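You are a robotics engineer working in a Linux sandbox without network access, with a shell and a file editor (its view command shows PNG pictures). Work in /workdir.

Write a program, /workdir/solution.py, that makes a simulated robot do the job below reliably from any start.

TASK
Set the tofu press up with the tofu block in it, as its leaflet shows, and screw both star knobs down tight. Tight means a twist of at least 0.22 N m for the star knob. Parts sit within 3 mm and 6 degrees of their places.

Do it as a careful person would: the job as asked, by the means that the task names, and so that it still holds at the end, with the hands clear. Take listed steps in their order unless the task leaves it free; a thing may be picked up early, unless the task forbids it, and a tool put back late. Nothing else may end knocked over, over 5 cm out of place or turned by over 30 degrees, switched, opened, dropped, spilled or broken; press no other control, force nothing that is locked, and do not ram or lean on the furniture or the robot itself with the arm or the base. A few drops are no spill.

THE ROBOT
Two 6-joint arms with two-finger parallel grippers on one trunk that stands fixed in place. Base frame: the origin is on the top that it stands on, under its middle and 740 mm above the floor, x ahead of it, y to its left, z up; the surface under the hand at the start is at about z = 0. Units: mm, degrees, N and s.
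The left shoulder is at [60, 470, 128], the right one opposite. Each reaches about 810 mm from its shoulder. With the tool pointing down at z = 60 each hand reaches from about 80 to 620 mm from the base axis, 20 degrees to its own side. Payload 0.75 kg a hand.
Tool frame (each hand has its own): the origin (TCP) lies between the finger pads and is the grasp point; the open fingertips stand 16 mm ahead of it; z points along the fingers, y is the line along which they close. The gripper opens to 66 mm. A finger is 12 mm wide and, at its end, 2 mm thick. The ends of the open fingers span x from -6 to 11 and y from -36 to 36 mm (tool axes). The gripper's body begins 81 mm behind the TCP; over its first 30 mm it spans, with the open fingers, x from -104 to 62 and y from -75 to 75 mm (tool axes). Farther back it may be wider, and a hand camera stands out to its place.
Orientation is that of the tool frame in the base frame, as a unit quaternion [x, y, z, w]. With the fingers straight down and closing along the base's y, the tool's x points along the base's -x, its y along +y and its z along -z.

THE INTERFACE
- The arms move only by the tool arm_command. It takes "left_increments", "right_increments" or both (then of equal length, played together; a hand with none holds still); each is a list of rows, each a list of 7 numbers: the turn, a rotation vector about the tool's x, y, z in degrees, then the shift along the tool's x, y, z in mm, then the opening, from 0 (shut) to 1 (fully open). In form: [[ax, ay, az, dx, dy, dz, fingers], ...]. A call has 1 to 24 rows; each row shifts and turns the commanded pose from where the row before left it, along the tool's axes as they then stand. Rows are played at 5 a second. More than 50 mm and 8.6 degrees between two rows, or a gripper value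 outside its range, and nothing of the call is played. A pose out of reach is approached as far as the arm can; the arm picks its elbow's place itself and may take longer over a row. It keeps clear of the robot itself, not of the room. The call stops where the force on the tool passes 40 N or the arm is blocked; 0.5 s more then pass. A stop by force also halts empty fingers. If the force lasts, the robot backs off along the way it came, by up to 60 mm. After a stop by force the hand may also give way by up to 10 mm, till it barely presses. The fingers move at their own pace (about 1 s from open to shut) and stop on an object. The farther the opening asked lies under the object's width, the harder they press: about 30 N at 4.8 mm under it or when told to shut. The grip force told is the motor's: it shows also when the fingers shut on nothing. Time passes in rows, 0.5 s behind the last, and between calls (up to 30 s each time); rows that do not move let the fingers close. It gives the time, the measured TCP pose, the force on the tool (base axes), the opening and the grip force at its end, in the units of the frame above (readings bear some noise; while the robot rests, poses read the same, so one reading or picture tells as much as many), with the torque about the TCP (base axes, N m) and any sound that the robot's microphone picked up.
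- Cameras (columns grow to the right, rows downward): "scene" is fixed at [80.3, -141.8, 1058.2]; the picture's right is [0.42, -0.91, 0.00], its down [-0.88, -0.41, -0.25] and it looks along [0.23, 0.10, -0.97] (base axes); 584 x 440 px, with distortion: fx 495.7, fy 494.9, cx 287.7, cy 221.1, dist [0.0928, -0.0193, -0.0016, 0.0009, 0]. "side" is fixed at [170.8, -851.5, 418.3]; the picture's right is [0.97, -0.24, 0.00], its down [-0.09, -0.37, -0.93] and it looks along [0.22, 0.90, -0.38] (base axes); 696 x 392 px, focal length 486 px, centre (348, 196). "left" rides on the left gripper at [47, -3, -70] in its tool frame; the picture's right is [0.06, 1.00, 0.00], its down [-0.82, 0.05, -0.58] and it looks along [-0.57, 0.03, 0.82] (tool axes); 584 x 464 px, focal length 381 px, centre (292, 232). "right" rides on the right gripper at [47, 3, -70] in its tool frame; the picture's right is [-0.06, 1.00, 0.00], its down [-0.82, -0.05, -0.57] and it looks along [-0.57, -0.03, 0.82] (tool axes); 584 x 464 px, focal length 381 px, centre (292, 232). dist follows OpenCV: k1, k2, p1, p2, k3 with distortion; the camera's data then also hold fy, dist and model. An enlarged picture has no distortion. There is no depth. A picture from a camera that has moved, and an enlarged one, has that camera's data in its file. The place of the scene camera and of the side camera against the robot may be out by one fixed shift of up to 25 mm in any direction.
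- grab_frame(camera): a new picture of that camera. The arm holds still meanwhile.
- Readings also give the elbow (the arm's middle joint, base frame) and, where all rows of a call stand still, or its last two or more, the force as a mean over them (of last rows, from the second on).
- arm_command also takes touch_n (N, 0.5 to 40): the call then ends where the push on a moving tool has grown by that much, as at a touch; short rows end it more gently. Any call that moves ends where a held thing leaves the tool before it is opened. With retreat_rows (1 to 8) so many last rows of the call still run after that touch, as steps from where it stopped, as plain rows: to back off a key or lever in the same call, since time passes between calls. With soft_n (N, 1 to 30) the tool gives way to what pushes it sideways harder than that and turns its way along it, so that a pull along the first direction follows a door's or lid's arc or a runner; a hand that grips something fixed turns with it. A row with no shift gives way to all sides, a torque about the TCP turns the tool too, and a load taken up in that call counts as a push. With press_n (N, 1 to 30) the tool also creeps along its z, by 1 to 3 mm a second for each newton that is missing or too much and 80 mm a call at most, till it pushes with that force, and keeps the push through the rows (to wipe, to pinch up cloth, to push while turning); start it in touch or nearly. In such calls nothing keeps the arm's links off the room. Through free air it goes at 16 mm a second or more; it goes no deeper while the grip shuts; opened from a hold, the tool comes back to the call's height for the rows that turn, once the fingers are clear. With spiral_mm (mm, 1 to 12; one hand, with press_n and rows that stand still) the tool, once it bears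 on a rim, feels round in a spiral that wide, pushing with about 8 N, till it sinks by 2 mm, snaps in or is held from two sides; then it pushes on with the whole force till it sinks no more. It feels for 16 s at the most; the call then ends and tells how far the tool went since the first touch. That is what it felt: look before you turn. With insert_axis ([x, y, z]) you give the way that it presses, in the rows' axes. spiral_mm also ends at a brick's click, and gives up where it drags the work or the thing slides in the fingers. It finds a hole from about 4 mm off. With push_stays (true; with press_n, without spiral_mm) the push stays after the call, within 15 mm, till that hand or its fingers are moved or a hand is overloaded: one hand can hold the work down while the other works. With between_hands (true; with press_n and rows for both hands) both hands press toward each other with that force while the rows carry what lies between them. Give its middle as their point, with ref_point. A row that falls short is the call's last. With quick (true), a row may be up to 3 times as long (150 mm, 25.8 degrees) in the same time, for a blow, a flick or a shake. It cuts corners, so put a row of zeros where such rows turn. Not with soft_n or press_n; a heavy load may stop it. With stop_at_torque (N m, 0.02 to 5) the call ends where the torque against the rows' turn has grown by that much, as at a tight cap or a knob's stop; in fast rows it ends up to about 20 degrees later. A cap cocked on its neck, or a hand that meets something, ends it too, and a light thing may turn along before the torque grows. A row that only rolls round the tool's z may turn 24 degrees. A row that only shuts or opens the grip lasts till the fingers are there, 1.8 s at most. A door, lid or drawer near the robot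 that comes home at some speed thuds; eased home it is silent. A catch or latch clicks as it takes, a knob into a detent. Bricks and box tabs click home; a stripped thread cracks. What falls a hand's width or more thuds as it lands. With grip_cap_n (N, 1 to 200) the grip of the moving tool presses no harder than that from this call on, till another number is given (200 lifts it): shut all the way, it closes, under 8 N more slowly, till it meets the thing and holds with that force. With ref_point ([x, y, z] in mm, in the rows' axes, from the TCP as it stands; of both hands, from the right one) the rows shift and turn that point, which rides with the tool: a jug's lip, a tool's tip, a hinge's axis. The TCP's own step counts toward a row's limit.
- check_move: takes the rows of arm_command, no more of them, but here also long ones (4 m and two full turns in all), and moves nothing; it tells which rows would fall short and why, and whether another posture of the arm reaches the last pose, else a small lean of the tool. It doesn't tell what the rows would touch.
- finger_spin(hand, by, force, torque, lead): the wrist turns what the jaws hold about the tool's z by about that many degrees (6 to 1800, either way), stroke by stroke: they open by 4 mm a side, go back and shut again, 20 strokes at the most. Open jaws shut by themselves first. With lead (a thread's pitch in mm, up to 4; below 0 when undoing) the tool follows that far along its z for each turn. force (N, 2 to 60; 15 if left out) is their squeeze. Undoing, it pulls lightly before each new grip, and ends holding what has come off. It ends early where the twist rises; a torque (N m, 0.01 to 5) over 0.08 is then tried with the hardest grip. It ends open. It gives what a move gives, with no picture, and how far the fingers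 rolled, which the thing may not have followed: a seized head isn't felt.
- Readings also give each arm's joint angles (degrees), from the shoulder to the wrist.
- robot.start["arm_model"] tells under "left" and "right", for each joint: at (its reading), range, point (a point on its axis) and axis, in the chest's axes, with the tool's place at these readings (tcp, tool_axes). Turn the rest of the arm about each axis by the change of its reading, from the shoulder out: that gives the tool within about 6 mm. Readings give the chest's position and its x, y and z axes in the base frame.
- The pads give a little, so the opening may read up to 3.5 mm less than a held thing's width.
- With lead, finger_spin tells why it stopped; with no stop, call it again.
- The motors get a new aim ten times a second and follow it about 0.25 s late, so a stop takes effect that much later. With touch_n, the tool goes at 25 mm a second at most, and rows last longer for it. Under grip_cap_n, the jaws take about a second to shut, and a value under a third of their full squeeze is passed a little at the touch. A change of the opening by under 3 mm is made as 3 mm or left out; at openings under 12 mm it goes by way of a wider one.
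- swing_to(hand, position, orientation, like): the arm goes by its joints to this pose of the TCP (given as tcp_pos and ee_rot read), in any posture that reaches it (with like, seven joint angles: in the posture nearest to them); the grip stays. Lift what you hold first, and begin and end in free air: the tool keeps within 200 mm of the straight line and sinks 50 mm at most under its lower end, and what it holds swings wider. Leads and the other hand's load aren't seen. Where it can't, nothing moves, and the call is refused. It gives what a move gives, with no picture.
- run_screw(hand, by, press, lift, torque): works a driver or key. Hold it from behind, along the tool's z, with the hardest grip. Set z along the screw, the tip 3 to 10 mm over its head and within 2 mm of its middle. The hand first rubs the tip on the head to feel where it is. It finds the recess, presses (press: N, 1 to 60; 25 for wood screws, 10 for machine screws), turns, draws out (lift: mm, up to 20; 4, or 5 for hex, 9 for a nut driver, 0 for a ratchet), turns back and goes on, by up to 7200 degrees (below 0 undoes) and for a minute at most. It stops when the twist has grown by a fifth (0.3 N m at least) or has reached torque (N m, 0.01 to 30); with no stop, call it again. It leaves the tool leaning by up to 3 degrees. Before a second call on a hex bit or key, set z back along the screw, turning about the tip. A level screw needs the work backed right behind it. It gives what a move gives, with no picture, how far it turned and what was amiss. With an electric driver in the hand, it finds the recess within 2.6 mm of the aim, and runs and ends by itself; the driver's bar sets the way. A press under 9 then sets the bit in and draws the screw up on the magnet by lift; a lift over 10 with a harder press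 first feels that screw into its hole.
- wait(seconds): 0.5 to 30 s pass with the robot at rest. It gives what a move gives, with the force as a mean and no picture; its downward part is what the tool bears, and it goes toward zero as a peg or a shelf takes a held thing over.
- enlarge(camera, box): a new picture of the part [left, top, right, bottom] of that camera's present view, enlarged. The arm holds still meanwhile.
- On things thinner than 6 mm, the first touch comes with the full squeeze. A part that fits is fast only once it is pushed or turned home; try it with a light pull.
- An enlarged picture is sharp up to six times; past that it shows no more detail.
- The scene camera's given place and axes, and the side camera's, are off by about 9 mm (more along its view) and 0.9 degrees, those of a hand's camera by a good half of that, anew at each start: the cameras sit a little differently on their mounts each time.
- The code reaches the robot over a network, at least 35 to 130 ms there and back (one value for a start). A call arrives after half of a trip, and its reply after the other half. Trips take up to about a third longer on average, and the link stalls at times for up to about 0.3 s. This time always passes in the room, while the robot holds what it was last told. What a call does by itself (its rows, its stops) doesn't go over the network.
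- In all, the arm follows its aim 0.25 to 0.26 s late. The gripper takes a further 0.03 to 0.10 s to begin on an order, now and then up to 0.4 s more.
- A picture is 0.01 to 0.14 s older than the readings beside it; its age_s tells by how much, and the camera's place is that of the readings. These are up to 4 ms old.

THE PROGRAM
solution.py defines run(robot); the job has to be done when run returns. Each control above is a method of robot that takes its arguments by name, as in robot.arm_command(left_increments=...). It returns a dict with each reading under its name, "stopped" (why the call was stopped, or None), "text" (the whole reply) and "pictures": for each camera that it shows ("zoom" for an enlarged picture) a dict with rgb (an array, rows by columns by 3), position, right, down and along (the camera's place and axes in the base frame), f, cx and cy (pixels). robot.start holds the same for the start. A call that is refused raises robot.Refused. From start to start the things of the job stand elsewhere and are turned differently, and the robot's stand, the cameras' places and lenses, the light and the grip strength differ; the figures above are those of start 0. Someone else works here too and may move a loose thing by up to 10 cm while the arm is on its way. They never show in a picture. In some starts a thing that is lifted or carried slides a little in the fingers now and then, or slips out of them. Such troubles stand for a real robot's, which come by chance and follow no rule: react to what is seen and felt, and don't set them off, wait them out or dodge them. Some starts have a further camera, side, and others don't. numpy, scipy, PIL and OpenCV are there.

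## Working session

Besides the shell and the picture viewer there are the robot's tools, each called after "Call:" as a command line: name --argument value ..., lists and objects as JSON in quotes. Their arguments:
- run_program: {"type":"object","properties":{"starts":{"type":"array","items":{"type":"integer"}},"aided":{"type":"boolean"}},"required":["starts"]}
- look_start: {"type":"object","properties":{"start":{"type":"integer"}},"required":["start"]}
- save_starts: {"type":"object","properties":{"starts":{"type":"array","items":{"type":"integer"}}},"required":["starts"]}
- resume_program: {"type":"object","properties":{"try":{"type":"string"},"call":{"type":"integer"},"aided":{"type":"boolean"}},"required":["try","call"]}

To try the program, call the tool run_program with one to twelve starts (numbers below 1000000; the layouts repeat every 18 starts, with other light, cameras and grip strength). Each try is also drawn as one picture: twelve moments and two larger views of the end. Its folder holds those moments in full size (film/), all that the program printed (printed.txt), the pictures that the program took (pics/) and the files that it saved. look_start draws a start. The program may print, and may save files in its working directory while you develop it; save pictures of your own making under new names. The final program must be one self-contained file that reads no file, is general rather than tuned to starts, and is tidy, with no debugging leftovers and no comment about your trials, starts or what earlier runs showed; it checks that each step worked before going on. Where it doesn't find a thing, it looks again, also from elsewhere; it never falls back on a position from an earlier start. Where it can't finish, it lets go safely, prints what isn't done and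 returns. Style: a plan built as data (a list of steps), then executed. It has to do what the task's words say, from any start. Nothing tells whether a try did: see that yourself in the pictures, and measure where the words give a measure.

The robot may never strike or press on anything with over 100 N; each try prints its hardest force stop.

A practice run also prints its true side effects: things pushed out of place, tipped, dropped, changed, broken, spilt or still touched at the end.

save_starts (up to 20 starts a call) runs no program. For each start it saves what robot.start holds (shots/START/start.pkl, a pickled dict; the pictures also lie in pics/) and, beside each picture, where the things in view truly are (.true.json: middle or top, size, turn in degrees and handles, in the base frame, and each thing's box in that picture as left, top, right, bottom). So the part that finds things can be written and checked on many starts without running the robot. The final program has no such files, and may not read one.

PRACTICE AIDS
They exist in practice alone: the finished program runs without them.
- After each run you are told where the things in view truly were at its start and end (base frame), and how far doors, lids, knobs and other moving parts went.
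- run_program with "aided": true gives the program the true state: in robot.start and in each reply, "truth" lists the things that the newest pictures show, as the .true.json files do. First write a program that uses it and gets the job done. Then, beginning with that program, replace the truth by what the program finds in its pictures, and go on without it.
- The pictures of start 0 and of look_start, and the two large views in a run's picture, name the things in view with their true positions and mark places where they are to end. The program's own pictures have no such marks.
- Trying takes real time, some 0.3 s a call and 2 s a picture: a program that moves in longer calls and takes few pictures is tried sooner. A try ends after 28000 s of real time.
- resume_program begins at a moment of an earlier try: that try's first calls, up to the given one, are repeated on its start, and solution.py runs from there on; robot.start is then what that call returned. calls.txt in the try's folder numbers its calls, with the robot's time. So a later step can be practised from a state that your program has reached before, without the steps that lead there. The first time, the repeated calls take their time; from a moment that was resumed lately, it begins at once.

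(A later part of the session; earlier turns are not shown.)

```bash
cd /workdir && cat src/f_rig.py src/g_survey.py
```

```text
# ---------------------------------------------------------------- moving and looking

WALL_BEHIND_LEAFLET = 205.0
OWN_BERTH = 14.0  # mm; the robot keeps about this far from its own body
BEARING = 9.0  # N upward on the tool: clearly more than the joints' friction shows


class Setback(Exception):
    """A step did not work out and may be tried again; back_to is an earlier step that has to be done again first."""

    def __init__(self, words, back_to=None):
        super().__init__(words)
        self.back_to = back_to


class Rig:
    """The robot with its two arms and its cameras, and the things that stand in their way."""

    def __init__(self, robot):
        self.robot, self.belief = robot, Belief()
        self.arms = [Arm(self.belief, name, robot.start) for name in ("left", "right")]
        self.scene = Node(self.belief, camera_pose(robot.start["pictures"]["scene"]), spread(1.0, 1.0, 12, 14))
        self.inventory = [Part(self.belief, kind) for kind in INVENTORY]
        self.leaflet, self.base, self.board = self.inventory[:3]
        self.stand = None  # where the base stood at first
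        self.fixtures = [Body(column_shape((108, 50), (84, 110)), np.eye(4)),
                         Body(column_shape((56, 700)), frame(turn(-Y * 17 * DEG), Z * 100))]
        self.fixtures += [Body(column_shape((216, 14), (166, 115), (140, 140)), flat(*arm.shoulder[:2])) for arm in self.arms]

    @property
    def parts(self):
        return [part for part in self.inventory if part.found and (self.base.found or part.parent is not self.base)]

    def other(self, arm):
        return self.arms[arm is self.arms[0]]

    def call(self, control, **arguments):
        try:
            reply = getattr(self.robot, control)(**arguments)
        except self.robot.Refused as refusal:
            raise Setback("the robot refused a move: " + str(refusal)) from refusal
        for arm in self.arms:
            arm.take_in(reply)
        return reply

    def check_holds(self, stopped):
        for arm in self.arms:
            if arm.held and (arm.gap < max(0.8, arm.held_gap - 4) or arm.name + " hand): the held thing left" in stopped):
                self.note("  LOST", arm.held.name, arm.pose[:3, 3], arm.gap, stopped)
                part = arm.release()
                part.found, part.fallen = False, True
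                raise Setback("the " + part.name + " slipped out of the fingers")

    def play(self, arm, rows, **options):
        for first in range(0, len(rows), 24):
            reply = self.call("arm_command", **{arm.name + "_increments": rows[first:first + 24]}, **options)
            self.check_holds(reply["stopped"] or "")
            if reply["stopped"]:
                break
        return reply

    def row(self, arm, start=np.eye(4), end=np.eye(4)):
        step = inverse(start) @ end
        return [*map(float, turn_of(step[:3, :3]) / DEG), *map(float, step[:3, 3]), arm.opening / FULL_GAP]

    def follow(self, arm, poses, stride=35.0, **options):
        """Moves the tool through true poses, in rows of at most stride mm."""
        rows, last = [], arm.read
        for goal in map(arm.reading_for, poses):
            start, step = last, step_between(last, goal)
            count = int(max(norm(step[3:]) / stride, norm(step[:3]) / (8 * DEG))) + 1
            for k in range(1, count + 1):
                now = moved(start, step * k / count)
                rows.append(self.row(arm, last, now))
                last = now
        return self.play(arm, rows, **options)

    def settle(self, arm, goal, within=1.0, rounds=8):
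        """Works off what sag and friction leave between the tool and its goal, unless the tool bears on something."""
        for gain in [1.0] + [0.7] * (rounds - 1):
            step = step_between(arm.pose, goal)
            if arm.force[2] > BEARING or (norm(step[3:5]) < within and abs(step[5]) < within + 1
                                          and norm(step[:3]) < (0.3 + 0.4 * within) * DEG):
                break
            self.follow(arm, [moved(arm.pose, gain * step)], stride=10)

    def pressing(self, arm, force):
        """The options with which a call keeps pushing straight down."""
        return {"press_n": force, "insert_axis": [float(v) for v in -arm.pose[2, :3]]}

    def set_fingers(self, arm, gap, **options):
        arm.opening = float(np.clip(gap, 0, FULL_GAP))
        return self.play(arm, [self.row(arm)] * 3, **options)

    # ---- looking

    def view(self, camera, box=None):
        """A picture from the scene camera or from an arm's, whole or of a part of it."""
        name, eye = ("scene", camera) if camera is self.scene else (camera.name, camera.camera)
        if box is None:
            return View(self.robot.grab_frame(camera=name)["pictures"][name], eye)
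        return View(self.robot.enlarge(camera=name, box=box)["pictures"]["zoom"], eye)

    def close_up(self, camera, whole, points, margin=25):
        """An enlarged picture of the points, or the whole one where that gains little."""
        pixels = whole.project(points)
        pixels = pixels[whole.inside(pixels, -30)]
        if not len(pixels):
            return whole
        low, high = (pixels.min(0) - margin).clip(0), np.minimum(pixels.max(0) + margin, whole.size)
        share = max(((high - low) / whole.size).max(), 0.2)
        if share > 0.75:
            return whole
        size = np.round(share * whole.size)
        corner = ((low + high - size) / 2).clip(0, whole.size - size)
        return self.view(camera, [int(v) for v in (*corner, *(corner + size))])

    def screens(self, part, eye):
        """Everything that may hide the part from this camera."""
        hands = [Body(finger_shape(round(arm.gap), 1.5) if eye is arm.camera else hand_shape(round(arm.gap)), arm.pose)
                 for arm in self.arms]
        return hands + [Body(p.shape, p.pose) for p in self.parts if p is not part]

    def shows(self, part, view):
        """Whether enough of the part should be in the view to measure it."""
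        return len(Outline(view, part, self.screens(part, view.eye))) >= 25

    def observe(self, part, view, least=0.55, near=None):
        """Matches the part to the view and, where it agrees well enough, learns from it."""
        fit = part.fit([view], self.screens(part, view.eye), near)
        good = fit.share >= least and fit.count >= 15 and fit.surprise < 40
        self.trace(part, view, fit, good)
        if good:
            fit.accept()
        return good

    def doubt(self, part, eye):
        """How many mm the part may be off, as the camera sees it."""
        at = part.pose[:3, 3]
        jacobian = (part.jacobian(at) - eye.jacobian(at))[3:]
        return float(np.sqrt(np.trace(jacobian @ self.belief.cov @ jacobian.T)))

    def look(self, camera, part, whole=None, least=0.55):
        """Measures the part in an enlarged picture; where its place is uncertain, in the whole picture first."""
        whole = whole or self.view(camera)
        doubt = self.doubt(part, whole.eye)
        if doubt > 7 and not self.observe(part, whole, least):
            return False
        return self.observe(part, self.close_up(camera, whole, part.outline_points(), 12 + 5 * min(doubt, 7)), least)

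    def viewpoint(self, arm, target, facing, elevation, distance):
        """The tool pose from which the hand's camera sees the target a little beyond the fingertips."""
        rot = pointing_down(facing, 66 * DEG - elevation)
        eye = target - distance * (np.cos(elevation) * heading(facing) - np.sin(elevation) * Z)
        return frame(rot, eye - rot @ arm.camera.local[:3, 3])

    # ---- keeping clear

    def room(self, arm, pose, gap=None, ignore=(), load=None, alone=False):
        """How far the arm, and a load given in the tool frame, keep from everything with the tool at this pose."""
        hand = Body(hand_shape(round(arm.opening if gap is None else gap)), pose)
        links = Posture(arm.shoulder, pose).links()
        movers = [hand] if load is None else [hand, Body(load.shape, pose @ load.pose)]
        least = min(30.0, apply(pose, hand.shape.cloud[hand.shape.cloud[:, 2] < 0])[:, 2].min())
        for thing in self.parts + self.fixtures:
            if thing is not arm.held and thing not in ignore:
                body, berth = Body(thing.shape, thing.pose), OWN_BERTH * (thing in self.fixtures)
                least = min(least, *(clearance(mover, body, 30 + berth) - berth for mover in movers),
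                            body.shape.distance(apply(inverse(body.pose), links[5:]), 75) - 45)
        if self.leaflet.found:
            least = min(least, WALL_BEHIND_LEAFLET - apply(inverse(self.leaflet.pose) @ pose, hand.shape.cloud)[:, 0].max())
        other = self.other(arm)
        return least if alone else min(least, self.apart(arm, hand, Body(hand_shape(round(other.gap)), other.pose)))

    def apart(self, arm, hand, other_hand):
        """How far the two arms keep from each other, with the hands like this."""
        own, others = Posture(arm.shoulder, hand.pose).links(), Posture(self.other(arm).shoulder, other_hand.pose).links()
        return min(np.linalg.norm(own[:, None] - others, axis=2).min() - 105, clearance(hand, other_hand, 45) - 15,
                   *(body.shape.distance(apply(inverse(body.pose), links), 85) - 55
                     for body, links in ((hand, others), (other_hand, own))))

    def within_reach(self, arm, pose):
        """The pose, with the fingers leaning outward as far as is needed to reach it."""
        for _ in range(30):
            posture = Posture(arm.shoulder, pose)
            if posture.span < 592 and posture.pitch < 116 * DEG:
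                break
            pose = turned_about(pose, -posture.axes[1] * 2 * DEG, pose[:3, 3])
        return pose

    def sweep(self, arm, start, end, curved):
        """Poses from start to end along which the wrist rolls evenly, so that it stays off its stops."""
        first, last = Posture(arm.shoulder, start), Posture(arm.shoulder, end)
        a, b = start[:3, 3] - arm.shoulder, end[:3, 3] - arm.shoulder
        count = int(max(norm(b - a) / 30, abs(last.roll - first.roll) / (14 * DEG),
                        norm(end[:3, 2] - start[:3, 2]) / (7 * DEG))) + 1
        poses = []
        for share in np.arange(1, count) / count:
            point = a + share * (b - a)
            if curved:
                point[:2] = unit(point[:2]) * (norm(a[:2]) + share * (norm(b[:2]) - norm(a[:2])))
            along = unit(start[:3, 2] + share * (end[:3, 2] - start[:3, 2]))
            across = unit(np.cross(along, start[:3, 0]))
            pose = self.within_reach(arm, frame(np.column_stack([np.cross(across, along), across, along]), arm.shoulder + point))
            roll = first.roll + share * (last.roll - first.roll)
            poses.append(pose @ frame(turn(Z * (roll - Posture(arm.shoulder, pose).roll))))
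        return poses + [end]

    def route(self, arm, goal):
        """The lowest way up, across and down to the goal that keeps clear of everything."""
        start, load = arm.pose, arm.held and Body(arm.held.shape, arm.held.local)
        margin = min(22.0, *(self.room(arm, pose, load=load) - 2 for pose in (start, goal)))
        floor, best = max(start[2, 3], goal[2, 3]), (-np.inf, None)
        for height, curved in itertools.product((0, 130, 170, 205, 240, 290, 340), (False, True)):
            if 0 < height < floor + 10:
                continue
            corners = [start, *(self.within_reach(arm, shifted(p, Z * (height - p[2, 3]))) for p in (start, goal) if height), goal]
            poses = [p for a, b in zip(corners, corners[1:]) for p in self.sweep(arm, a, b, curved)]
            spare = np.inf
            for pose in poses[:-1]:
                away = min(norm(pose[:2, 3] - end[:2, 3]) for end in (start, goal))
                spare = min(spare, self.room(arm, pose, load=load) - min(22.0, margin + 0.4 * away),
                            100 * (1.08 - Posture(arm.shoulder, pose).strain()))
                if spare < best[0]:
                    break
            if spare >= 0:
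                return poses
            best = max(best, (spare, poses), key=lambda entry: entry[0])
        if best[0] < -14:
            self.note("NOWAY", best[0], start[:3, 3], goal[:3, 3], [(round(self.room(arm, p, load=load)), round(Posture(arm.shoulder, p).strain(), 2)) for p in best[1]])
            raise Setback("there is no clear way for the " + arm.name + " arm")
        return best[1]

    def travel(self, arm, goal, within=3.0):
        reply = self.follow(arm, self.route(arm, goal), stride=22.0 if arm.held else 40.0)
        if reply["stopped"]:
            raise Setback("the " + arm.name + " arm was stopped: " + reply["stopped"])
        self.settle(arm, goal, within)

    def rise(self, arm, height):
        self.follow(arm, [self.within_reach(arm, shifted(arm.pose, Z * height * k / 3)) for k in (1, 2, 3)], stride=10)

    def park(self, arm):
        pose = frame(pointing_down(arm.side * 16 * DEG), arm.shoulder + (170, arm.side * 50, 172))
        if norm(arm.pose[:3, 3] - pose[:3, 3]) > 40:
            self.travel(arm, pose, within=25)

    def park_both(self):
        """Parks first whichever arm has a clear way."""
        with contextlib.suppress(Setback):
            self.park(self.arms[0])
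        for arm in self.arms[::-1]:
            self.park(arm)

    def viewpoints(self, arm, target, facing, swings, elevations, distances, room=20):
        """The poses, out of those tried, from which the arm can freely look at the target."""
        for swing, elevation, distance in itertools.product(swings, elevations, distances):
            pose = self.viewpoint(arm, target, facing + swing * DEG, elevation * DEG, distance)
            if Posture(arm.shoulder, pose).strain() < 1 and self.room(arm, pose, FULL_GAP) > room:
                yield pose

    def vantage(self, arm, parts, target):
        """The pose from which the arm's camera would best measure all of these parts, if there is one."""
        other, options = self.other(arm), []
        known = other.pose[:3, 1] * bool(other.held)
        for pose in self.viewpoints(arm, target, bearing(arm.shoulder, target), range(-100, 101, 25), (22, 36, 50), (270, 340), 26):
            lens = Lens(Body(None, pose @ arm.camera.local), *arm.optics)
            hands = [Body(finger_shape(round(FULL_GAP), 1.5), pose), Body(hand_shape(round(other.gap)), other.pose)]
            blur = sum(Outline(lens, part, hands + [p for p in self.parts if p is not part], 12).blur(90, known) for part in parts)
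            options.append((blur + 0.3 * max(0, Posture(arm.shoulder, pose).strain()) ** 4, pose))
        return cheapest(options, (0, None))[1]


# ---------------------------------------------------------------- finding the parts

ASKEW = spread(8, 4, 4, 10)


class Surveyor(Rig):
    def wake(self):
        """Finds each hand's camera by its fingertips, takes the arms out of sight, and learns where everything is."""
        for arm in self.arms:
            self.follow(arm, [self.within_reach(arm, shifted(arm.pose, Z * max(5.0, 270 - arm.pose[2, 3])))])
        for arm in self.arms:
            self.park(arm)
            for _ in range(3):
                fit = arm.fingers.fit([self.view(arm)])
                if fit.share > 0.7:
                    fit.accept()
                    break
                self.follow(arm, [arm.pose @ frame(turn(Z * 50 * DEG))])
        self.survey()
        if not self.base.found:
            raise Setback("the base is nowhere to be seen")
        for arm in self.arms:
            self.calibrate(arm)
        self.stand = self.base.pose

    def calibrate(self, arm):
        """Learns the arm's errors from views of the base from several sides."""
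        target, seen = self.base.pose[:3, 3] + Z * 30, 0
        for swing, elevation in ((0, 60), (75, 68), (-75, 68), (0, 38), (0, 80), (40, 50), (-40, 50), (120, 75), (-120, 75)):
            poses = self.viewpoints(arm, target, bearing(arm.shoulder, target), [swing], [elevation], (350, 310, 400), 28)
            for pose in itertools.islice(poses, seen < 5):
                self.travel(arm, pose, within=12)
                seen += self.look(arm, self.base)
        self.park(arm)
        if seen < 2:
            raise Setback("the " + arm.name + " hand does not see the base")

    def missing(self):
        return [part for part in self.inventory if not part.found]

    def survey(self, from_above=True):
        """Looks for all that is missing: from above, and then from the hands."""
        if from_above:
            self.find(self.scene)
        for (x, y), arm in itertools.product(((300, 250), (130, 140), (380, 40), (480, 300), (110, 290), (300, 460)), self.arms):
            if not self.missing():
                break
            target = np.array([x, arm.side * y, 0.0])
            poses = self.viewpoints(arm, target, bearing(arm.shoulder, target), (0, 40, -40, 80, -80), (70, 82, 58), (400, 350))
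            for pose in itertools.islice(poses, 1):
                self.travel(arm, pose, within=15)
                self.find(arm)
                self.park(arm)

    def review(self, parts):
        """Looks from above whether these parts still lie where they did, and finds those that do not."""
        whole = self.view(self.scene)
        for part in parts:
            part.loosen(spread(0, 0.5, 1.5, 0))
        unseen = {part: part.pose for part in parts if not self.look(self.scene, part, whole, least=0.5)}
        for part in unseen:
            part.found = False
        self.find(self.scene)
        for part, pose in unseen.items():
            if not part.found:
                part.put(pose, spread(0.5, 3, 5, 1))
                part.found = True
        self.survey(from_above=False)

    def find(self, camera):
        """Looks for all that is missing in what the camera shows; what has fallen may also lie on something else."""
        whole = self.view(camera)
        tiles = functools.cache(lambda: self.tiles(camera, whole))
        for kind in {id(part.kind): part.kind for part in self.missing()}.values():
            views = tiles() if kind.round else [whole]
            found = sorted((s for view in views for s in sightings(view, *kind.sign, count=10 if kind.round else 20)),
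                           key=lambda sighting: -sighting[0])
            for part in [part for part in self.missing() if part.kind is kind]:
                tried, rivals = [], [other for other in self.parts if other.kind is kind or not part.fallen]
                for score, pose in found:
                    if part.found or score < 0.25 or len(tried) == (8 if kind.round else 3) * (1 + part.fallen):
                        break
                    if not self.taken(pose[:3, 3], whole.eye, rivals) and all(norm(pose[:3, 3] - p) > 12 for p in tried):
                        tried.append(pose[:3, 3])
                        self.note("  candidate", kind.name, round(score, 2), pose[:2, 3], round(yaw_of(pose) / DEG))
                        self.verify(camera, whole, part, pose)

    def tiles(self, camera, whole):
        """Enlarged pictures that together cover the camera's view."""
        count = 3 if camera is self.scene else 2
        size = np.round(whole.size * 1.15 / count)
        corners = itertools.product(*(np.linspace(0, room, count) for room in whole.size - size))
        return [self.view(camera, [int(v) for v in (*corner, *(corner + size))]) for corner in corners]

    def taken(self, point, eye, parts):
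        """Whether what shows at this point of the table belongs to the robot or to one of these parts."""
        for thing in parts + self.fixtures:
            back = inverse(thing.pose)
            low, high = thing.shape.bounds
            local = apply(back, point)
            if np.all((local[:2] > low[:2] - 4) & (local[:2] < high[:2] + 4)):
                return True
            if thing in parts and hidden(local[None], apply(back, eye.pose[:3, 3]), thing.shape.solids)[0]:
                return True
        return False

    def guesses(self, part, pose, eye):
        """The ways in which a part sighted at this pose may lie, as (pose, its covariance, how widely to search)."""
        kind = part.kind
        cov = spread(2, 10, 40, 25) if kind is LEAFLET else spread(0.05, 10, 40, 0.5 + kind.foot / 2)
        near = spread(0.3, 8 if kind is KNOB else 2, 2 if kind.round else 4, 1.5)
        for angle in (0, 24, 48) if kind is KNOB else (0,):
            yield flat(*pose[:2, 3], yaw_of(pose) + angle * DEG, kind.foot), cov, near
        ray = eye.pose[:3, 3] - pose[:3, 3]
        for height in (10, 30, 80) if part.fallen else ():
            yield shifted(pose, ray * height / ray[2] - Z * pose[2, 3]), cov + ASKEW, near + ASKEW

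    def verify(self, camera, whole, part, pose):
        """Takes a sighting for the part if the part's whole shape matches an enlarged picture of it."""
        kind = part.kind
        if kind is BASE and self.base.pose[:3, 0] @ pose[:3, 0] < 0:
            pose = pose @ flat(0, 0, np.pi)
        view = self.close_up(camera, whole, apply(flat(*pose[:2, 3], yaw_of(pose), kind.foot), kind.shape.cloud), 14)
        for guess, cov, near in self.guesses(part, pose, whole.eye):
            part.put(guess, cov)
            part.found = True
            part.found = self.observe(part, view, 0.4 if kind is LEAFLET else 0.6, near)
            if part.found:
                part.loosen(spread(0, 0.5, 2, 0))
                return
```

```bash
cd /workdir && cat src/h_handler.py
```

```text
# ---------------------------------------------------------------- taking and carrying parts

Hold = namedtuple("Hold", "cost arm grip local")
NO_HOLD = Hold(np.inf, None, None, None)
LIFT = 40.0
NO_CAP, GENTLE_CAPS = 200, (6.0, 6.6, 7.2, 7.8, 8.4)  # N; the gripper's friction takes about 2 N of it


def tool_in_part(grip, lean):
    """Pose of the tool in the part's frame; the lower corner of a leaning fingertip stays at the grip's height."""
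    rot = pointing_down(grip.facing, lean)
    dip = max(-7.6 * rot[2, 0], 3.5 * rot[2, 0])
    return frame(rot, grip.tip + Z * dip - rot @ [0.5, 0, FINGERTIP] + heading(grip.facing) * 4 * np.tan(lean))


class Handler(Surveyor):
    def __init__(self, robot):
        super().__init__(robot)
        self.misses = []  # tool poses in which the fingers have failed to take a part
        self.origins = {}  # where each part was first taken from

    # ---- choosing how to hold a part

    def effort(self, arm, poses):
        """What it costs the arm to take these poses; infinite beyond its joints' reach."""
        postures = [Posture(arm.shoulder, pose) for pose in poses]
        strain = max(posture.strain() for posture in postures)
        if strain > 1.05:
            return np.inf
        return 2 * max(strain, 0) ** 4 + 100 * max(strain - 0.98, 0) + 0.15 * postures[0].roll ** 2

    def crowding(self, arm, poses, gap, part):
        room = min(self.room(arm, pose, gap, [part], alone=True) for pose in poses)
        return np.inf if room < -1 else 3 * max(0.0, 1 - room / 16) ** 2 + 1.5 * max(0.0, 3.5 - room)

    def best_landing(self, arm, part, grip, local, seat, rise):
        """The best of the ways in which a part held like this can stand on the seat, as (cost, pose of the part)."""
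        options = []
        for angle in range(0, 360, 15) if part.kind.round else (0, 180):
            turned = seat @ flat(0, 0, angle * DEG)
            poses = [shifted(turned @ local, Z * height) for height in (8 if part.kind is COLLAR else 0, rise)]
            options.append((self.effort(arm, poses), turned, poses))
        best = (np.inf, None)
        for effort, turned, poses in sorted(options, key=lambda option: option[0]):
            if effort < best[0]:
                best = cheapest([best, (effort + self.crowding(arm, poses, grip.width + 8, part), turned)])
        return best

    def best_hold(self, part, seat, rise, arms=None, pose=None, choices=None):
        """The cheapest way to take the part from where it is, or from the given pose, and to put it on the seat."""
        pose, options = part.pose if pose is None else pose, []
        for arm, grip, lean in itertools.product(arms or self.arms, choices or part.kind.grips, range(-30, 37, 6)):
            local = tool_in_part(grip, lean * DEG)
            poses = [shifted(pose @ local @ grip.cant, Z * height) for height in (0, LIFT)]
            cost = grip.cost + (abs(lean) / 16) ** 1.5 * (1 if lean > 0 else 1.3) + self.effort(arm, poses)
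            cost += sum(max(0.0, 3 - norm(step_between(tool, poses[0])[:3]) / (10 * DEG)) for miss, tool in self.misses if miss is part)
            options.append((cost, arm, grip, lean, local, poses))
        best, landed = NO_HOLD, {}
        for cost, arm, grip, lean, local, poses in sorted(options, key=lambda option: option[0]):
            if cost >= best.cost:
                break
            key = (arm, lean, part.kind.round or id(grip))
            if key not in landed:
                landed[key] = self.best_landing(arm, part, grip, local, seat, rise)[0]
            cost += landed[key]
            if cost < best.cost:
                cost += self.crowding(arm, poses, min(FULL_GAP, grip.width + part.kind.spare), part)
            best = cheapest([best, Hold(cost, arm, grip, local)])
        return best

    def free_spots(self, part, arms):
        """Poses on the table at which the part would stand well clear of all else, the handiest for these arms first."""
        others = [Body(thing.shape, thing.pose) for thing in self.parts + self.fixtures if thing is not part]
        yaws = [0] if part.kind.round else range(0, 180, 45)
        spots = [flat(x, y, yaw * DEG) for x in range(110, 500, 30) for y in range(-300, 280, 30) for yaw in yaws]
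        spots.sort(key=lambda spot: max(abs(norm(spot[:2, 3] - arm.shoulder[:2]) - 370) for arm in arms))
        return (spot for spot in spots if not self.taken(spot[:3, 3], self.scene, self.parts)
                and all(clearance(Body(part.shape, spot), other, 30) >= 30 for other in others))

    def relay_spots(self, part):
        return self.free_spots(part, self.arms)

    def best_relay(self, part, seat, rise, worth):
        """A free spot to which one hand can bring the part for a better hold, as (hold for bringing it, spot)."""
        best = (worth, NO_HOLD, None)
        for spot in itertools.islice(self.relay_spots(part), 14):
            cost = self.best_hold(part, seat, rise, pose=spot).cost
            if cost < best[0]:
                first = self.best_hold(part, spot, LIFT)
                best = cheapest([best, (cost + 0.4 * first.cost, first, spot)])
        return best[1:]

    # ---- taking a part

    def inspect(self, arm, part, facing):
        """Looks at the part from some way off, and from another side where the first look fails."""
        target, size = apply(part.pose, Z * part.kind.height / 2), norm(np.subtract(*part.shape.bounds))
        for swings in ((0, 40, -40), (90, -90, 135, -135, 180)):
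            poses = self.viewpoints(arm, target, facing, swings, (62, 48, 78, 36), (200 + 0.6 * size, 280 + 0.6 * size))
            for pose in itertools.islice(poses, 1):
                self.travel(arm, pose, within=12)
                if self.look(arm, part):
                    return True
                if part.fallen:
                    part.loosen(ASKEW)
                    if self.look(arm, part, least=0.65):
                        return True
        return False

    def steer(self, arm, goal, heights):
        """Comes straight down by stages, so that each one works off the error of the last."""
        for height in heights:
            reply = self.follow(arm, [shifted(goal(), Z * height)], stride=7)
            if reply["stopped"] or (height > 5 and arm.force[2] > BEARING + 6):
                raise Setback("the " + arm.name + " hand met something on its way down")

    def play_in_grip(self, arm, slide):
        """How far the held part may have moved between the pads, as a covariance; slide is in mm and degrees."""
        carry = lever(arm.held.pose[:3, 3] - arm.pose[:3, 3]) @ np.kron(np.eye(2), arm.pose[:3, :3])
        sizes = np.array([0.3 * DEG, DEG, 0.3 * DEG, 1, 0.15, 1]) * slide
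        return carry @ np.diag(sizes ** 2) @ carry.T

    def shut_on(self, arm, part, grip):
        """Shuts the fingers and, where they meet the part's width, lets the part ride on the hand."""
        soft = part.kind is TOFU
        for cap in GENTLE_CAPS if soft else [NO_CAP]:
            self.set_fingers(arm, 0, grip_cap_n=cap)
            if not soft or np.mean([self.play(arm, [self.row(arm)] * rows)[arm.name + "_grip_force"] for rows in (3, 1)]) > 5.1:
                break
        self.note("  grip", part.name, arm.gap, cap, (inverse(arm.pose) @ part.pose)[:3, 3], arm.force)
        if not max(0.8, grip.width - (15 if soft else 5)) < arm.gap < grip.width + 2.5:
            self.leave(arm, grip.width + part.kind.spare)
            raise Setback("the fingers missed the " + part.name)
        arm.held, arm.grip, arm.held_gap = part, grip, arm.gap
        if soft:
            part.shape = tofu_shape(arm.gap + 0.3)

    def reach_for(self, part, hold):
        """Brings the open fingers round the part."""
        arm, kind = hold.arm, part.kind

        def goal():
            return part.pose @ hold.local @ hold.grip.cant

        above = kind.height - hold.grip.tip[2]
        self.travel(arm, shifted(goal(), Z * (above + 25)))
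        part.loosen(spread(0, 0.5, 1.0, 0))
        if not self.look(arm, part):
            part.found = part.parent is self.base
            raise Setback("the " + part.name + " is not where it was")
        self.set_fingers(arm, hold.grip.width + kind.spare)
        self.settle(arm, shifted(goal(), Z * (above + 8)), within=1.5, rounds=4)
        self.steer(arm, goal, [height for height in (22, 14, 8, 4, 1) if height < above + 4])
        self.settle(arm, goal(), within=1.0, rounds=6)
        if norm(arm.pose[:3, 3] - goal()[:3, 3]) > 4.5:
            self.note("  NOTE short", arm.pose[:3, 3] - goal()[:3, 3], arm.force, goal()[:3, 3], arm.shoulder)
            raise Setback("the " + arm.name + " hand does not get down to the " + part.name)

    def take(self, part, hold):
        arm = hold.arm
        self.misses.append((part, part.pose @ hold.local @ hold.grip.cant))
        self.reach_for(part, hold)
        self.shut_on(arm, part, hold.grip)
        self.misses.pop()
        self.origins.setdefault(part, part.pose)
        part.fallen = False
        local = hold.grip.cant @ inverse(arm.pose) @ part.pose
        local[1, 3] = inverse(hold.local)[1, 3]
        part.put(arm.pose @ local, spread(1.5, 8 if part.kind is KNOB else 1.5, 1.0, 1.0), arm)
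        self.rise(arm, LIFT)
        self.clear_press(arm)
        self.check_load(arm)

    def clear_press(self, arm):
        """Draws the hand straight up until it and its load are over the rods, where they are at the press."""
        for _ in range(12):
            points = arm.held.outline_points() if arm.held else apply(arm.pose, [(0, 0, FINGERTIP)])
            local = apply(inverse(self.base.pose), points)
            inside = np.all(np.abs(local[:, :2]) < (112, 70), axis=1)
            if not inside.any() or local[:, 2].min() > ROD_TOP + 8:
                break
            self.rise(arm, 15)

    def check_load(self, arm, wholes=None):
        """Measures how the part now sits in the fingers; wholes gives a picture for each camera that is to look."""
        part = arm.held
        views = [self.close_up(camera, whole, part.outline_points(), 45)
                 for camera, whole in (wholes or {arm: self.view(arm)}).items()]
        for slide, enough, shares in ((1.2, all, (0.55, 0.4)), (6, any, (0.55, 0.7))):
            part.loosen(self.play_in_grip(arm, slide))
            if enough([self.observe(part, view, least, self.play_in_grip(arm, slide + 4)) for view, least in zip(views, shares)]):
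                self.note("  load", (inverse(arm.pose) @ part.pose)[:3, 3], round(tilt_of(part.pose) / DEG, 1), arm.gap)
                return
        raise Setback("the " + part.name + " has shifted in the fingers")

    def fetch(self, parts, seat, rise):
        """Gets one of the parts into a hand that can put it on the seat, by way of the table if need be."""
        for _ in range(3):
            _, hold, part = cheapest((hold.cost, hold, part) for part in parts for hold in [self.best_hold(part, seat, rise)])
            goal = (seat, rise)
            if hold.cost > (3.5 if part.kind.round else 10 if part.kind is TOFU else 5.5):
                for each in sorted(parts, key=lambda each: norm(each.pose[:3, 3] - seat[:3, 3])):
                    first, spot = self.best_relay(each, seat, rise, hold.cost - 1.0)
                    if first.arm:
                        hold, part, goal = first, each, (spot, LIFT)
                        break
            if not hold.arm:
                break
            self.park(self.other(hold.arm))
            if not self.inspect(hold.arm, part, yaw_of(part.pose) + hold.grip.facing):
                part.found = False
                raise Setback("the " + part.name + " is not where it was")
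            hold = self.best_hold(part, *goal, arms=[hold.arm])
            if hold.arm:
                self.note("hold", part.name, hold.arm.name, round(hold.cost, 2), hold.grip.tip, hold.grip.facing / DEG, "lean", round(-np.arcsin(hold.local[2, 0]) / DEG), "cant" * bool(hold.grip.cant[1, 2]), "" if goal[0] is seat else ("relay", goal[0][:2, 3]))
                self.take(part, hold)
                if goal[0] is seat:
                    return hold.arm
                self.put_down(hold.arm, goal[0])
        raise Setback("no hand can take the " + parts[0].name + " to its place")

    # ---- setting a part down

    def bring(self, arm, seat, rise):
        """Carries the held part over its seat; gives a function for the tool pose that would seat it."""
        part = arm.held
        _, turned = self.best_landing(arm, part, arm.grip, inverse(part.local), seat(), rise)
        if turned is None:
            raise Setback("the " + part.name + " sits awkwardly in the fingers")
        twist, closing = inverse(seat()) @ turned, (turned @ inverse(part.local))[:3, 1]

        def goal():
            pose = seat() @ twist @ inverse(part.local)
            if part.kind.round:
                pose = turned_about(pose, Z * np.cross(pose[:3, 1], closing)[2], seat()[:3, 3])
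            return pose

        self.travel(arm, shifted(goal(), Z * rise))
        return goal

    def lower(self, arm, goal, depth):
        """Lets the tool down in small steps to this height over the goal, or until the held part bears."""
        lag = 0.0
        while lag < 18 and arm.force[2] < BEARING:
            step = step_between(arm.pose, goal())
            if -step[5] < depth + 0.5 or (-step[5] < 1.2 and lag > 3):
                break
            sideways = step[3:5] * max(0.0, 1 - 0.6 / (norm(step[3:5]) + 1e-6))
            before = arm.pose[2, 3]
            self.follow(arm, [moved(arm.pose, np.r_[0.5 * step[:3], sideways, -2.0])], stride=2)
            lag = max(0.0, lag + 2 - (before - arm.pose[2, 3]))
            self.note("  down", arm.pose[:3, 3] - goal()[:3, 3], arm.force, round(lag, 1))

    def hover(self, arm, goal):
        """Centres the held part just over its goal; where it touches down off centre, it is lifted so as not to drag."""
        for count in range(40):
            step = step_between(arm.pose, goal())
            aside, height = max(norm(step[3:5]), 50 * norm(step[:3])), -step[5]
            touching = height < 1.2 or arm.force[2] > BEARING - 2
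            if height < 3.8 and aside < 0.5 + 0.015 * count + 0.5 * touching:
                break
            if touching:
                self.rise(arm, 12)
            else:
                down = np.clip(height - 2.6, 0, 1.5) if aside < 1.5 or height > 7 else 0.0
                self.follow(arm, [moved(arm.pose, np.r_[0.7 * step[:5], -down])], stride=10)
        self.note("  NOTE hover", count, step / [DEG, DEG, DEG, 1, 1, 1], arm.force)

    def touch_down(self, arm, goal, depth=-2.0):
        self.settle(arm, shifted(goal(), Z * 3), within=1.0, rounds=6)
        self.lower(arm, goal, depth)

    def leave(self, arm, gap):
        """Opens the fingers a little, draws the hand up, and then opens them fully."""
        if arm.held:
            arm.release()
        self.set_fingers(arm, gap)
        self.rise(arm, 45)
        self.set_fingers(arm, FULL_GAP, grip_cap_n=NO_CAP)

    def put_down(self, arm, spot):
        part, goal = arm.held, self.bring(arm, lambda: spot, LIFT)
        self.check_load(arm)
        self.steer(arm, goal, (20, 9, 4))
        self.touch_down(arm, goal)
        self.leave(arm, arm.grip.width + 12)
        part.put(flat(*part.pose[:2, 3], yaw_of(part.pose), spot[2, 3]), spread(0.3, 3, 4, 0.5))

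    def unload(self, arm):
        """Sets whatever the hand holds down by feel, where it first lay or on a free spot."""
        part = arm.held
        _, spot = cheapest((self.best_landing(arm, part, arm.grip, inverse(part.local), spot, LIFT)[0], spot)
                           for spot in [self.origins[part], *itertools.islice(self.free_spots(part, [arm]), 40)])
        goal = self.bring(arm, lambda: spot, LIFT)
        self.steer(arm, goal, [22])
        self.lower(arm, goal, -2)
        self.leave(arm, arm.grip.width + 12)
        part.loosen(spread(1, 5, 6, 3))
        part.fallen = True
```

```bash
cd /workdir && cat src/i_job.py src/k_plan.py
```

```text
# ---------------------------------------------------------------- putting the parts into the press

Step = namedtuple("Step", "action words kind rod height", defaults=(None, 0, 0))
BOARD_SEAT, KNOB_SEAT, KNOB_ON_TIP = 73.6, 119.6, 127.5
THREADED = (BOARD, COLLAR, SLEEVE, KNOB)


class Builder(Handler):
    def __init__(self, robot):
        super().__init__(robot)
        self.seated = {}  # for each part that has its place, the step that put it there
        self.misfits = []

    def loose(self, kind):
        parts = [part for part in self.parts if part.kind is kind and part not in self.seated]
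        if not parts:
            raise Setback("no " + kind.name + " is in sight")
        return [part for part in parts if part.parent is self.base] or parts

    def seat_of(self, step):
        return self.base.pose @ flat(step.rod * ROD_AT, 0, z=step.height)

    def relay_spots(self, part):
        """The board may also change hands lying crosswise on the tofu."""
        on_tofu = part.kind is BOARD and any(below.kind is TOFU for below in self.seated)
        return itertools.chain([self.base.pose @ flat(0, 0, np.pi / 2, BOARD_SEAT)] * on_tofu, super().relay_spots(part))

    def error_of(self, part, step):
        """How far the part is from its seat: sideways and upward in mm, turned and tilted in degrees."""
        local = inverse(self.seat_of(step)) @ part.pose
        yaw = 0.0 if part.kind.round else abs(wrap(yaw_of(local), np.pi))
        return norm(local[:2, 3]), local[2, 3], yaw / DEG, tilt_of(local) / DEG

    def post_watch(self, arm):
        """The cameras that can tell where the held part is over the press: the other hand's helps with large parts."""
        other, part = self.other(arm), arm.held
        pose = None if part.kind.round else self.vantage(other, [part, self.base], part.pose[:3, 3] - Z * 25)
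        if pose is None:
            return [arm] if part.kind.round else [self.scene, arm]
        self.travel(other, pose, within=12)
        return [other, arm]

    def watch(self, arm, parts, target):
        pose = self.vantage(arm, parts, target)
        if pose is None:
            raise Setback("the " + arm.name + " hand has no view of the press")
        self.travel(arm, pose, within=12)

    def board_sink(self):
        """How far the board lies under its seat at each rod."""
        local = inverse(self.base.pose) @ self.board.pose
        return {rod: BOARD_SEAT - local[2, 3] + local[0, 2] * rod * ROD_AT for rod in (1, -1)}

    def landmarks(self):
        return [self.base, self.board] if self.board in self.seated else [self.base]

    def sight(self, arm, cameras, rods=()):
        """Measures the press, the ends of these rods and the held part."""
        wholes, results = {camera: self.view(camera) for camera in cameras}, []
        for board in self.landmarks()[1:]:
            board.loosen(spread(0.1, 0.1, 0.2, 0.3))
        for camera, whole in wholes.items():
            results += [self.observe(part, whole, least=0.45) for part in self.landmarks() if self.shows(part, whole)]
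            if rods:
                points = apply(self.base.pose, [(rod * ROD_AT, 0, z) for rod in rods for z in (ROD_TOP, ROD_TOP - 50)])
                view = self.close_up(camera, whole, points, 30)
                results += [self.observe(self.base, view)] if self.shows(self.base, view) else []
        if results and not any(results):
            raise Setback("the base is not where it was")
        if arm.held:
            self.check_load(arm, wholes)

    def sits_right(self, part, step, slack=0.0):
        """The limit widens each time the part has missed it, toward what the job allows."""
        aside, above, turned, tilted = self.error_of(part, step)
        slack = min(slack + 0.2 * self.misfits.count(part), 0.8)
        limit = 2.3 if part.kind in THREADED else (2.0 if part.kind is TOFU else 1.7) + slack
        return aside < limit and abs(above) < 2.6 and turned < 4 and tilted < 4

    def measure_seated(self, camera, part):
        whole = self.view(camera)
        if self.shows(self.base, whole):
            self.observe(self.base, whole, least=0.45)
        return self.observe(part, self.close_up(camera, whole, part.outline_points(), 30), near=spread(3, 3, 5, 4))

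    def confirm(self, arm, part, step, cameras):
        """Looks whether the part has its place in the press, and from more sides while that is in doubt."""
        seat = self.seat_of(step)
        local = inverse(seat) @ part.pose
        if part.kind in THREADED:
            part.put(seat @ flat(0, 0, yaw_of(local)), spread(1.0, 1.5, 0.7, 1.5), self.base)
        else:
            part.put(seat @ flat(*local[:2, 3], yaw_of(local)), spread(0.6, 1.5, 2, 0.6), self.base)
        self.base.loosen(spread(0, 0.3, 0.7, 0))
        seen, enough = self.measure_seated(cameras[0], part), 1 if part.kind.round else 2
        target, distance = seat[:3, 3] + Z * part.kind.height / 2, 210 if part.kind.round else 330
        for swings in ((0, 30, -30), (70, 100, 50), (-70, -100, -50)):
            if seen >= enough and self.sits_right(part, step):
                break
            self.park(self.other(arm))
            poses = self.viewpoints(arm, target, bearing(arm.shoulder, target), swings, (62, 48, 75), (distance, distance + 60))
            for pose in itertools.islice(poses, 1):
                self.travel(arm, pose, within=12)
                seen += self.measure_seated(arm, part)
        self.note("CONFIRM", part.name, seen, np.array(self.error_of(part, step)), (inverse(seat) @ part.pose)[:2, 3])
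        if not seen or not self.sits_right(part, step):
            self.misfits.append(part)
            part.found, part.fallen = bool(seen), not seen
            raise Setback("the " + part.name + " does not sit right")
        self.seated[part] = step

    def check_below(self, cameras):
        """Looks whether the part laid last still has its place, now that what lay on it has been taken up again."""
        for part, step in list(self.seated.items())[-1:]:
            part.loosen(spread(0, 1, 2, 0))
            seen = [self.measure_seated(camera, part) for camera in cameras]
            self.note("CONFIRM below", part.name, seen, np.array(self.error_of(part, step)))
            if not any(seen) or not self.sits_right(part, step, 0.5):
                del self.seated[part]
                raise Setback("the " + part.name + " has been dragged off its place", back_to=step)

    def centre(self, arm, goal, cameras):
        """Brings the held part to just over its seat, until the pictures too show it there."""
        self.sight(arm, cameras)
        for _ in range(4):
            self.hover(arm, goal)
            self.sight(arm, cameras)
            self.note("  NOTE seen", step_between(arm.pose, goal()) / [DEG, DEG, DEG, 1, 1, 1])
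            if norm(step_between(arm.pose, goal())[3:5]) < 0.9:
                break
        if arm.pose[2, 3] > goal()[2, 3] + 8:
            raise Setback("the " + arm.held.name + " does not get down to its place")

    def lay(self, step):
        """Lets the pan, the grid or the tofu go just over its seat, so that it drags nothing along."""
        below = max([BASE_TOP + 5] + [part.local[2, 3] + part.kind.height for part in self.seated])
        rise = below - step.height + 16
        arm = self.fetch(self.loose(step.kind), self.seat_of(step), rise)
        part, goal = arm.held, self.bring(arm, lambda: self.seat_of(step), rise)
        cameras = self.post_watch(arm)
        self.sight(arm, cameras)
        if part in self.misfits:
            self.check_below(cameras)
        self.settle(arm, shifted(goal(), Z * (rise - 9)), within=1.0, rounds=6)
        self.sight(arm, cameras)
        self.steer(arm, goal, [height for height in (28, 20, 14, 9) if height < rise - 12])
        self.centre(arm, goal, cameras)
        self.leave(arm, arm.grip.width + 10)
        self.confirm(arm, part, step, cameras)

    def thread(self, step):
        """Slides the board, a collar or a sleeve down the rods, or sets a knob on its rod."""
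        travel = ROD_TOP - step.height
        arm = self.fetch(self.loose(step.kind), self.seat_of(step), travel + 12)
        part, goal = arm.held, self.bring(arm, lambda: self.seat_of(step), travel + 12)
        rods = [step.rod] if step.rod else [1, -1]
        cameras = self.post_watch(arm)
        self.sight(arm, cameras, rods)
        for _ in range(4):
            self.settle(arm, shifted(goal(), Z * (travel + 9)), within=1.5, rounds=4)
            self.sight(arm, cameras, rods)
            self.steer(arm, goal, [travel + 5])
            self.settle(arm, shifted(goal(), Z * (travel + 2.5)), within=0.9, rounds=6)
            self.note("  over", step_between(shifted(goal(), Z * travel), arm.pose) / [DEG, DEG, DEG, 1, 1, 1])
            self.lower(arm, goal, travel - 6)
            self.note("  then", np.array(self.error_of(part, step)), arm.force)
            if self.error_of(part, step)[1] > travel - 3:
                self.play(arm, [self.row(arm)] * 3, spiral_mm=4, **self.pressing(arm, 2))
                self.note("  felt", np.array(self.error_of(part, step)), arm.force, self.heights())
                if self.error_of(part, step)[1] < min(4, travel - 10):
                    self.rise(arm, 12)
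            self.base.loosen(spread(0, 0.2, 0.5, 0))
            self.sight(arm, cameras, rods)
            self.note("  now", np.array(self.error_of(part, step)))
            if self.error_of(part, step)[1] < travel - 3:
                break
            self.rise(arm, 12)
        else:
            raise Setback("the " + part.name + " does not go on")
        self.steer(arm, goal, np.arange(self.error_of(part, step)[1] - 7, 6 if part.kind is BOARD else 3, -7))
        if part.kind is BOARD:
            self.centre(arm, goal, cameras)
        elif part.kind is KNOB:
            self.lower(arm, goal, -1.5)
        else:
            self.touch_down(arm, goal, 2 if part.kind is COLLAR else -1.5)
        self.note("  slid", np.array(self.error_of(part, step)), arm.force)
        self.leave(arm, arm.grip.width + 12)
        self.confirm(arm, part, step, cameras)


# ---------------------------------------------------------------- the plan

ATTEMPTS = 7


class Job(Fitter):
    def clear_hands(self):
        for arm in self.arms:
            if not arm.held and arm.pose[2, 3] < 200:
                self.rise(arm, 40)
            self.clear_press(arm)
        for arm in self.arms:
            if arm.held:
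                self.park(self.other(arm))
                self.unload(arm)
            self.set_fingers(arm, FULL_GAP, grip_cap_n=NO_CAP)
        self.park_both()

    def recover(self):
        """Frees the hands, takes them out of sight and looks afresh at all that is not yet in the press."""
        self.clear_hands()
        self.review([part for part in self.parts if part is not self.leaflet and part.parent is not self.base])

    def get_ready(self, step):
        self.wake()

    def stand_back(self, step):
        self.clear_hands()

    def carry_out(self, plan):
        """Does the steps in turn, each again after a setback; gives those left undone and the last setback."""
        at, setbacks, trouble, shaken = 0, Counter(), None, False
        while at < len(plan) and setbacks[at] < ATTEMPTS:
            try:
                self.mark(at, plan[at], shaken)
                if shaken:
                    self.recover()
                plan[at].action(self, plan[at])
                at, shaken = at + 1, False
            except Exception as error:
                self.note("Setback:", error if isinstance(error, Setback) else traceback.format_exc(-3))
                setbacks[at] += 1
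                trouble = error if isinstance(error, Setback) else Setback(repr(error))
                at, shaken = plan.index(trouble.back_to or plan[at]), True
        return plan[at:], trouble

    def give_up(self):
        """Sets down what the hands hold and takes them away; failing that, opens them just over what lies below."""
        try:
            self.clear_hands()
        except Exception:
            for arm in self.arms:
                if arm.held:
                    self.follow(arm, [shifted(arm.pose, -Z * arm.pose[2, 3])], stride=5, touch_n=6)
                self.leave(arm, FULL_GAP)


PLAN = [
    Step(Job.get_ready, "find the parts"),
    Step(Job.lay, "put the drip pan into the frame", PAN, 0, 20),
    Step(Job.lay, "put the draining grid into the pan", GRID, 0, 23.6),
    Step(Job.lay, "put the tofu on the grid", TOFU, 0, 31.6),
    Step(Job.thread, "put the pressing board on the rods", BOARD, 0, BOARD_SEAT),
    Step(Job.thread, "put a steel collar on the first rod", COLLAR, 1, 87.6),
    Step(Job.thread, "put a steel collar on the second rod", COLLAR, -1, 87.6),
    Step(Job.thread, "put a spacer sleeve on the first rod", SLEEVE, 1, 95.6),
    Step(Job.thread, "put a spacer sleeve on the second rod", SLEEVE, -1, 95.6),
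    Step(Job.thread, "put a star knob on the first rod", KNOB, 1, KNOB_ON_TIP),
    Step(Job.run_down, "run the first knob down to its sleeve", KNOB, 1, KNOB_SEAT),
    Step(Job.thread, "put a star knob on the second rod", KNOB, -1, KNOB_ON_TIP),
    Step(Job.run_down, "run the second knob down to its sleeve", KNOB, -1, KNOB_SEAT),
    Step(Job.tighten, "screw the first knob tight", KNOB, 1, KNOB_SEAT),
    Step(Job.tighten, "screw the second knob tight", KNOB, -1, KNOB_SEAT),
    Step(Job.stand_back, "take the hands away"),
]


def run(robot):
    job = Job(robot)
    undone, trouble = job.carry_out(PLAN)
    if undone:
        print(f"Stopped: {trouble}. Not done: " + "; ".join(step.words for step in undone) + ".")
            job.give_up()
    else:
        print("The press is set up with the tofu in it, and both star knobs are tight.")
```

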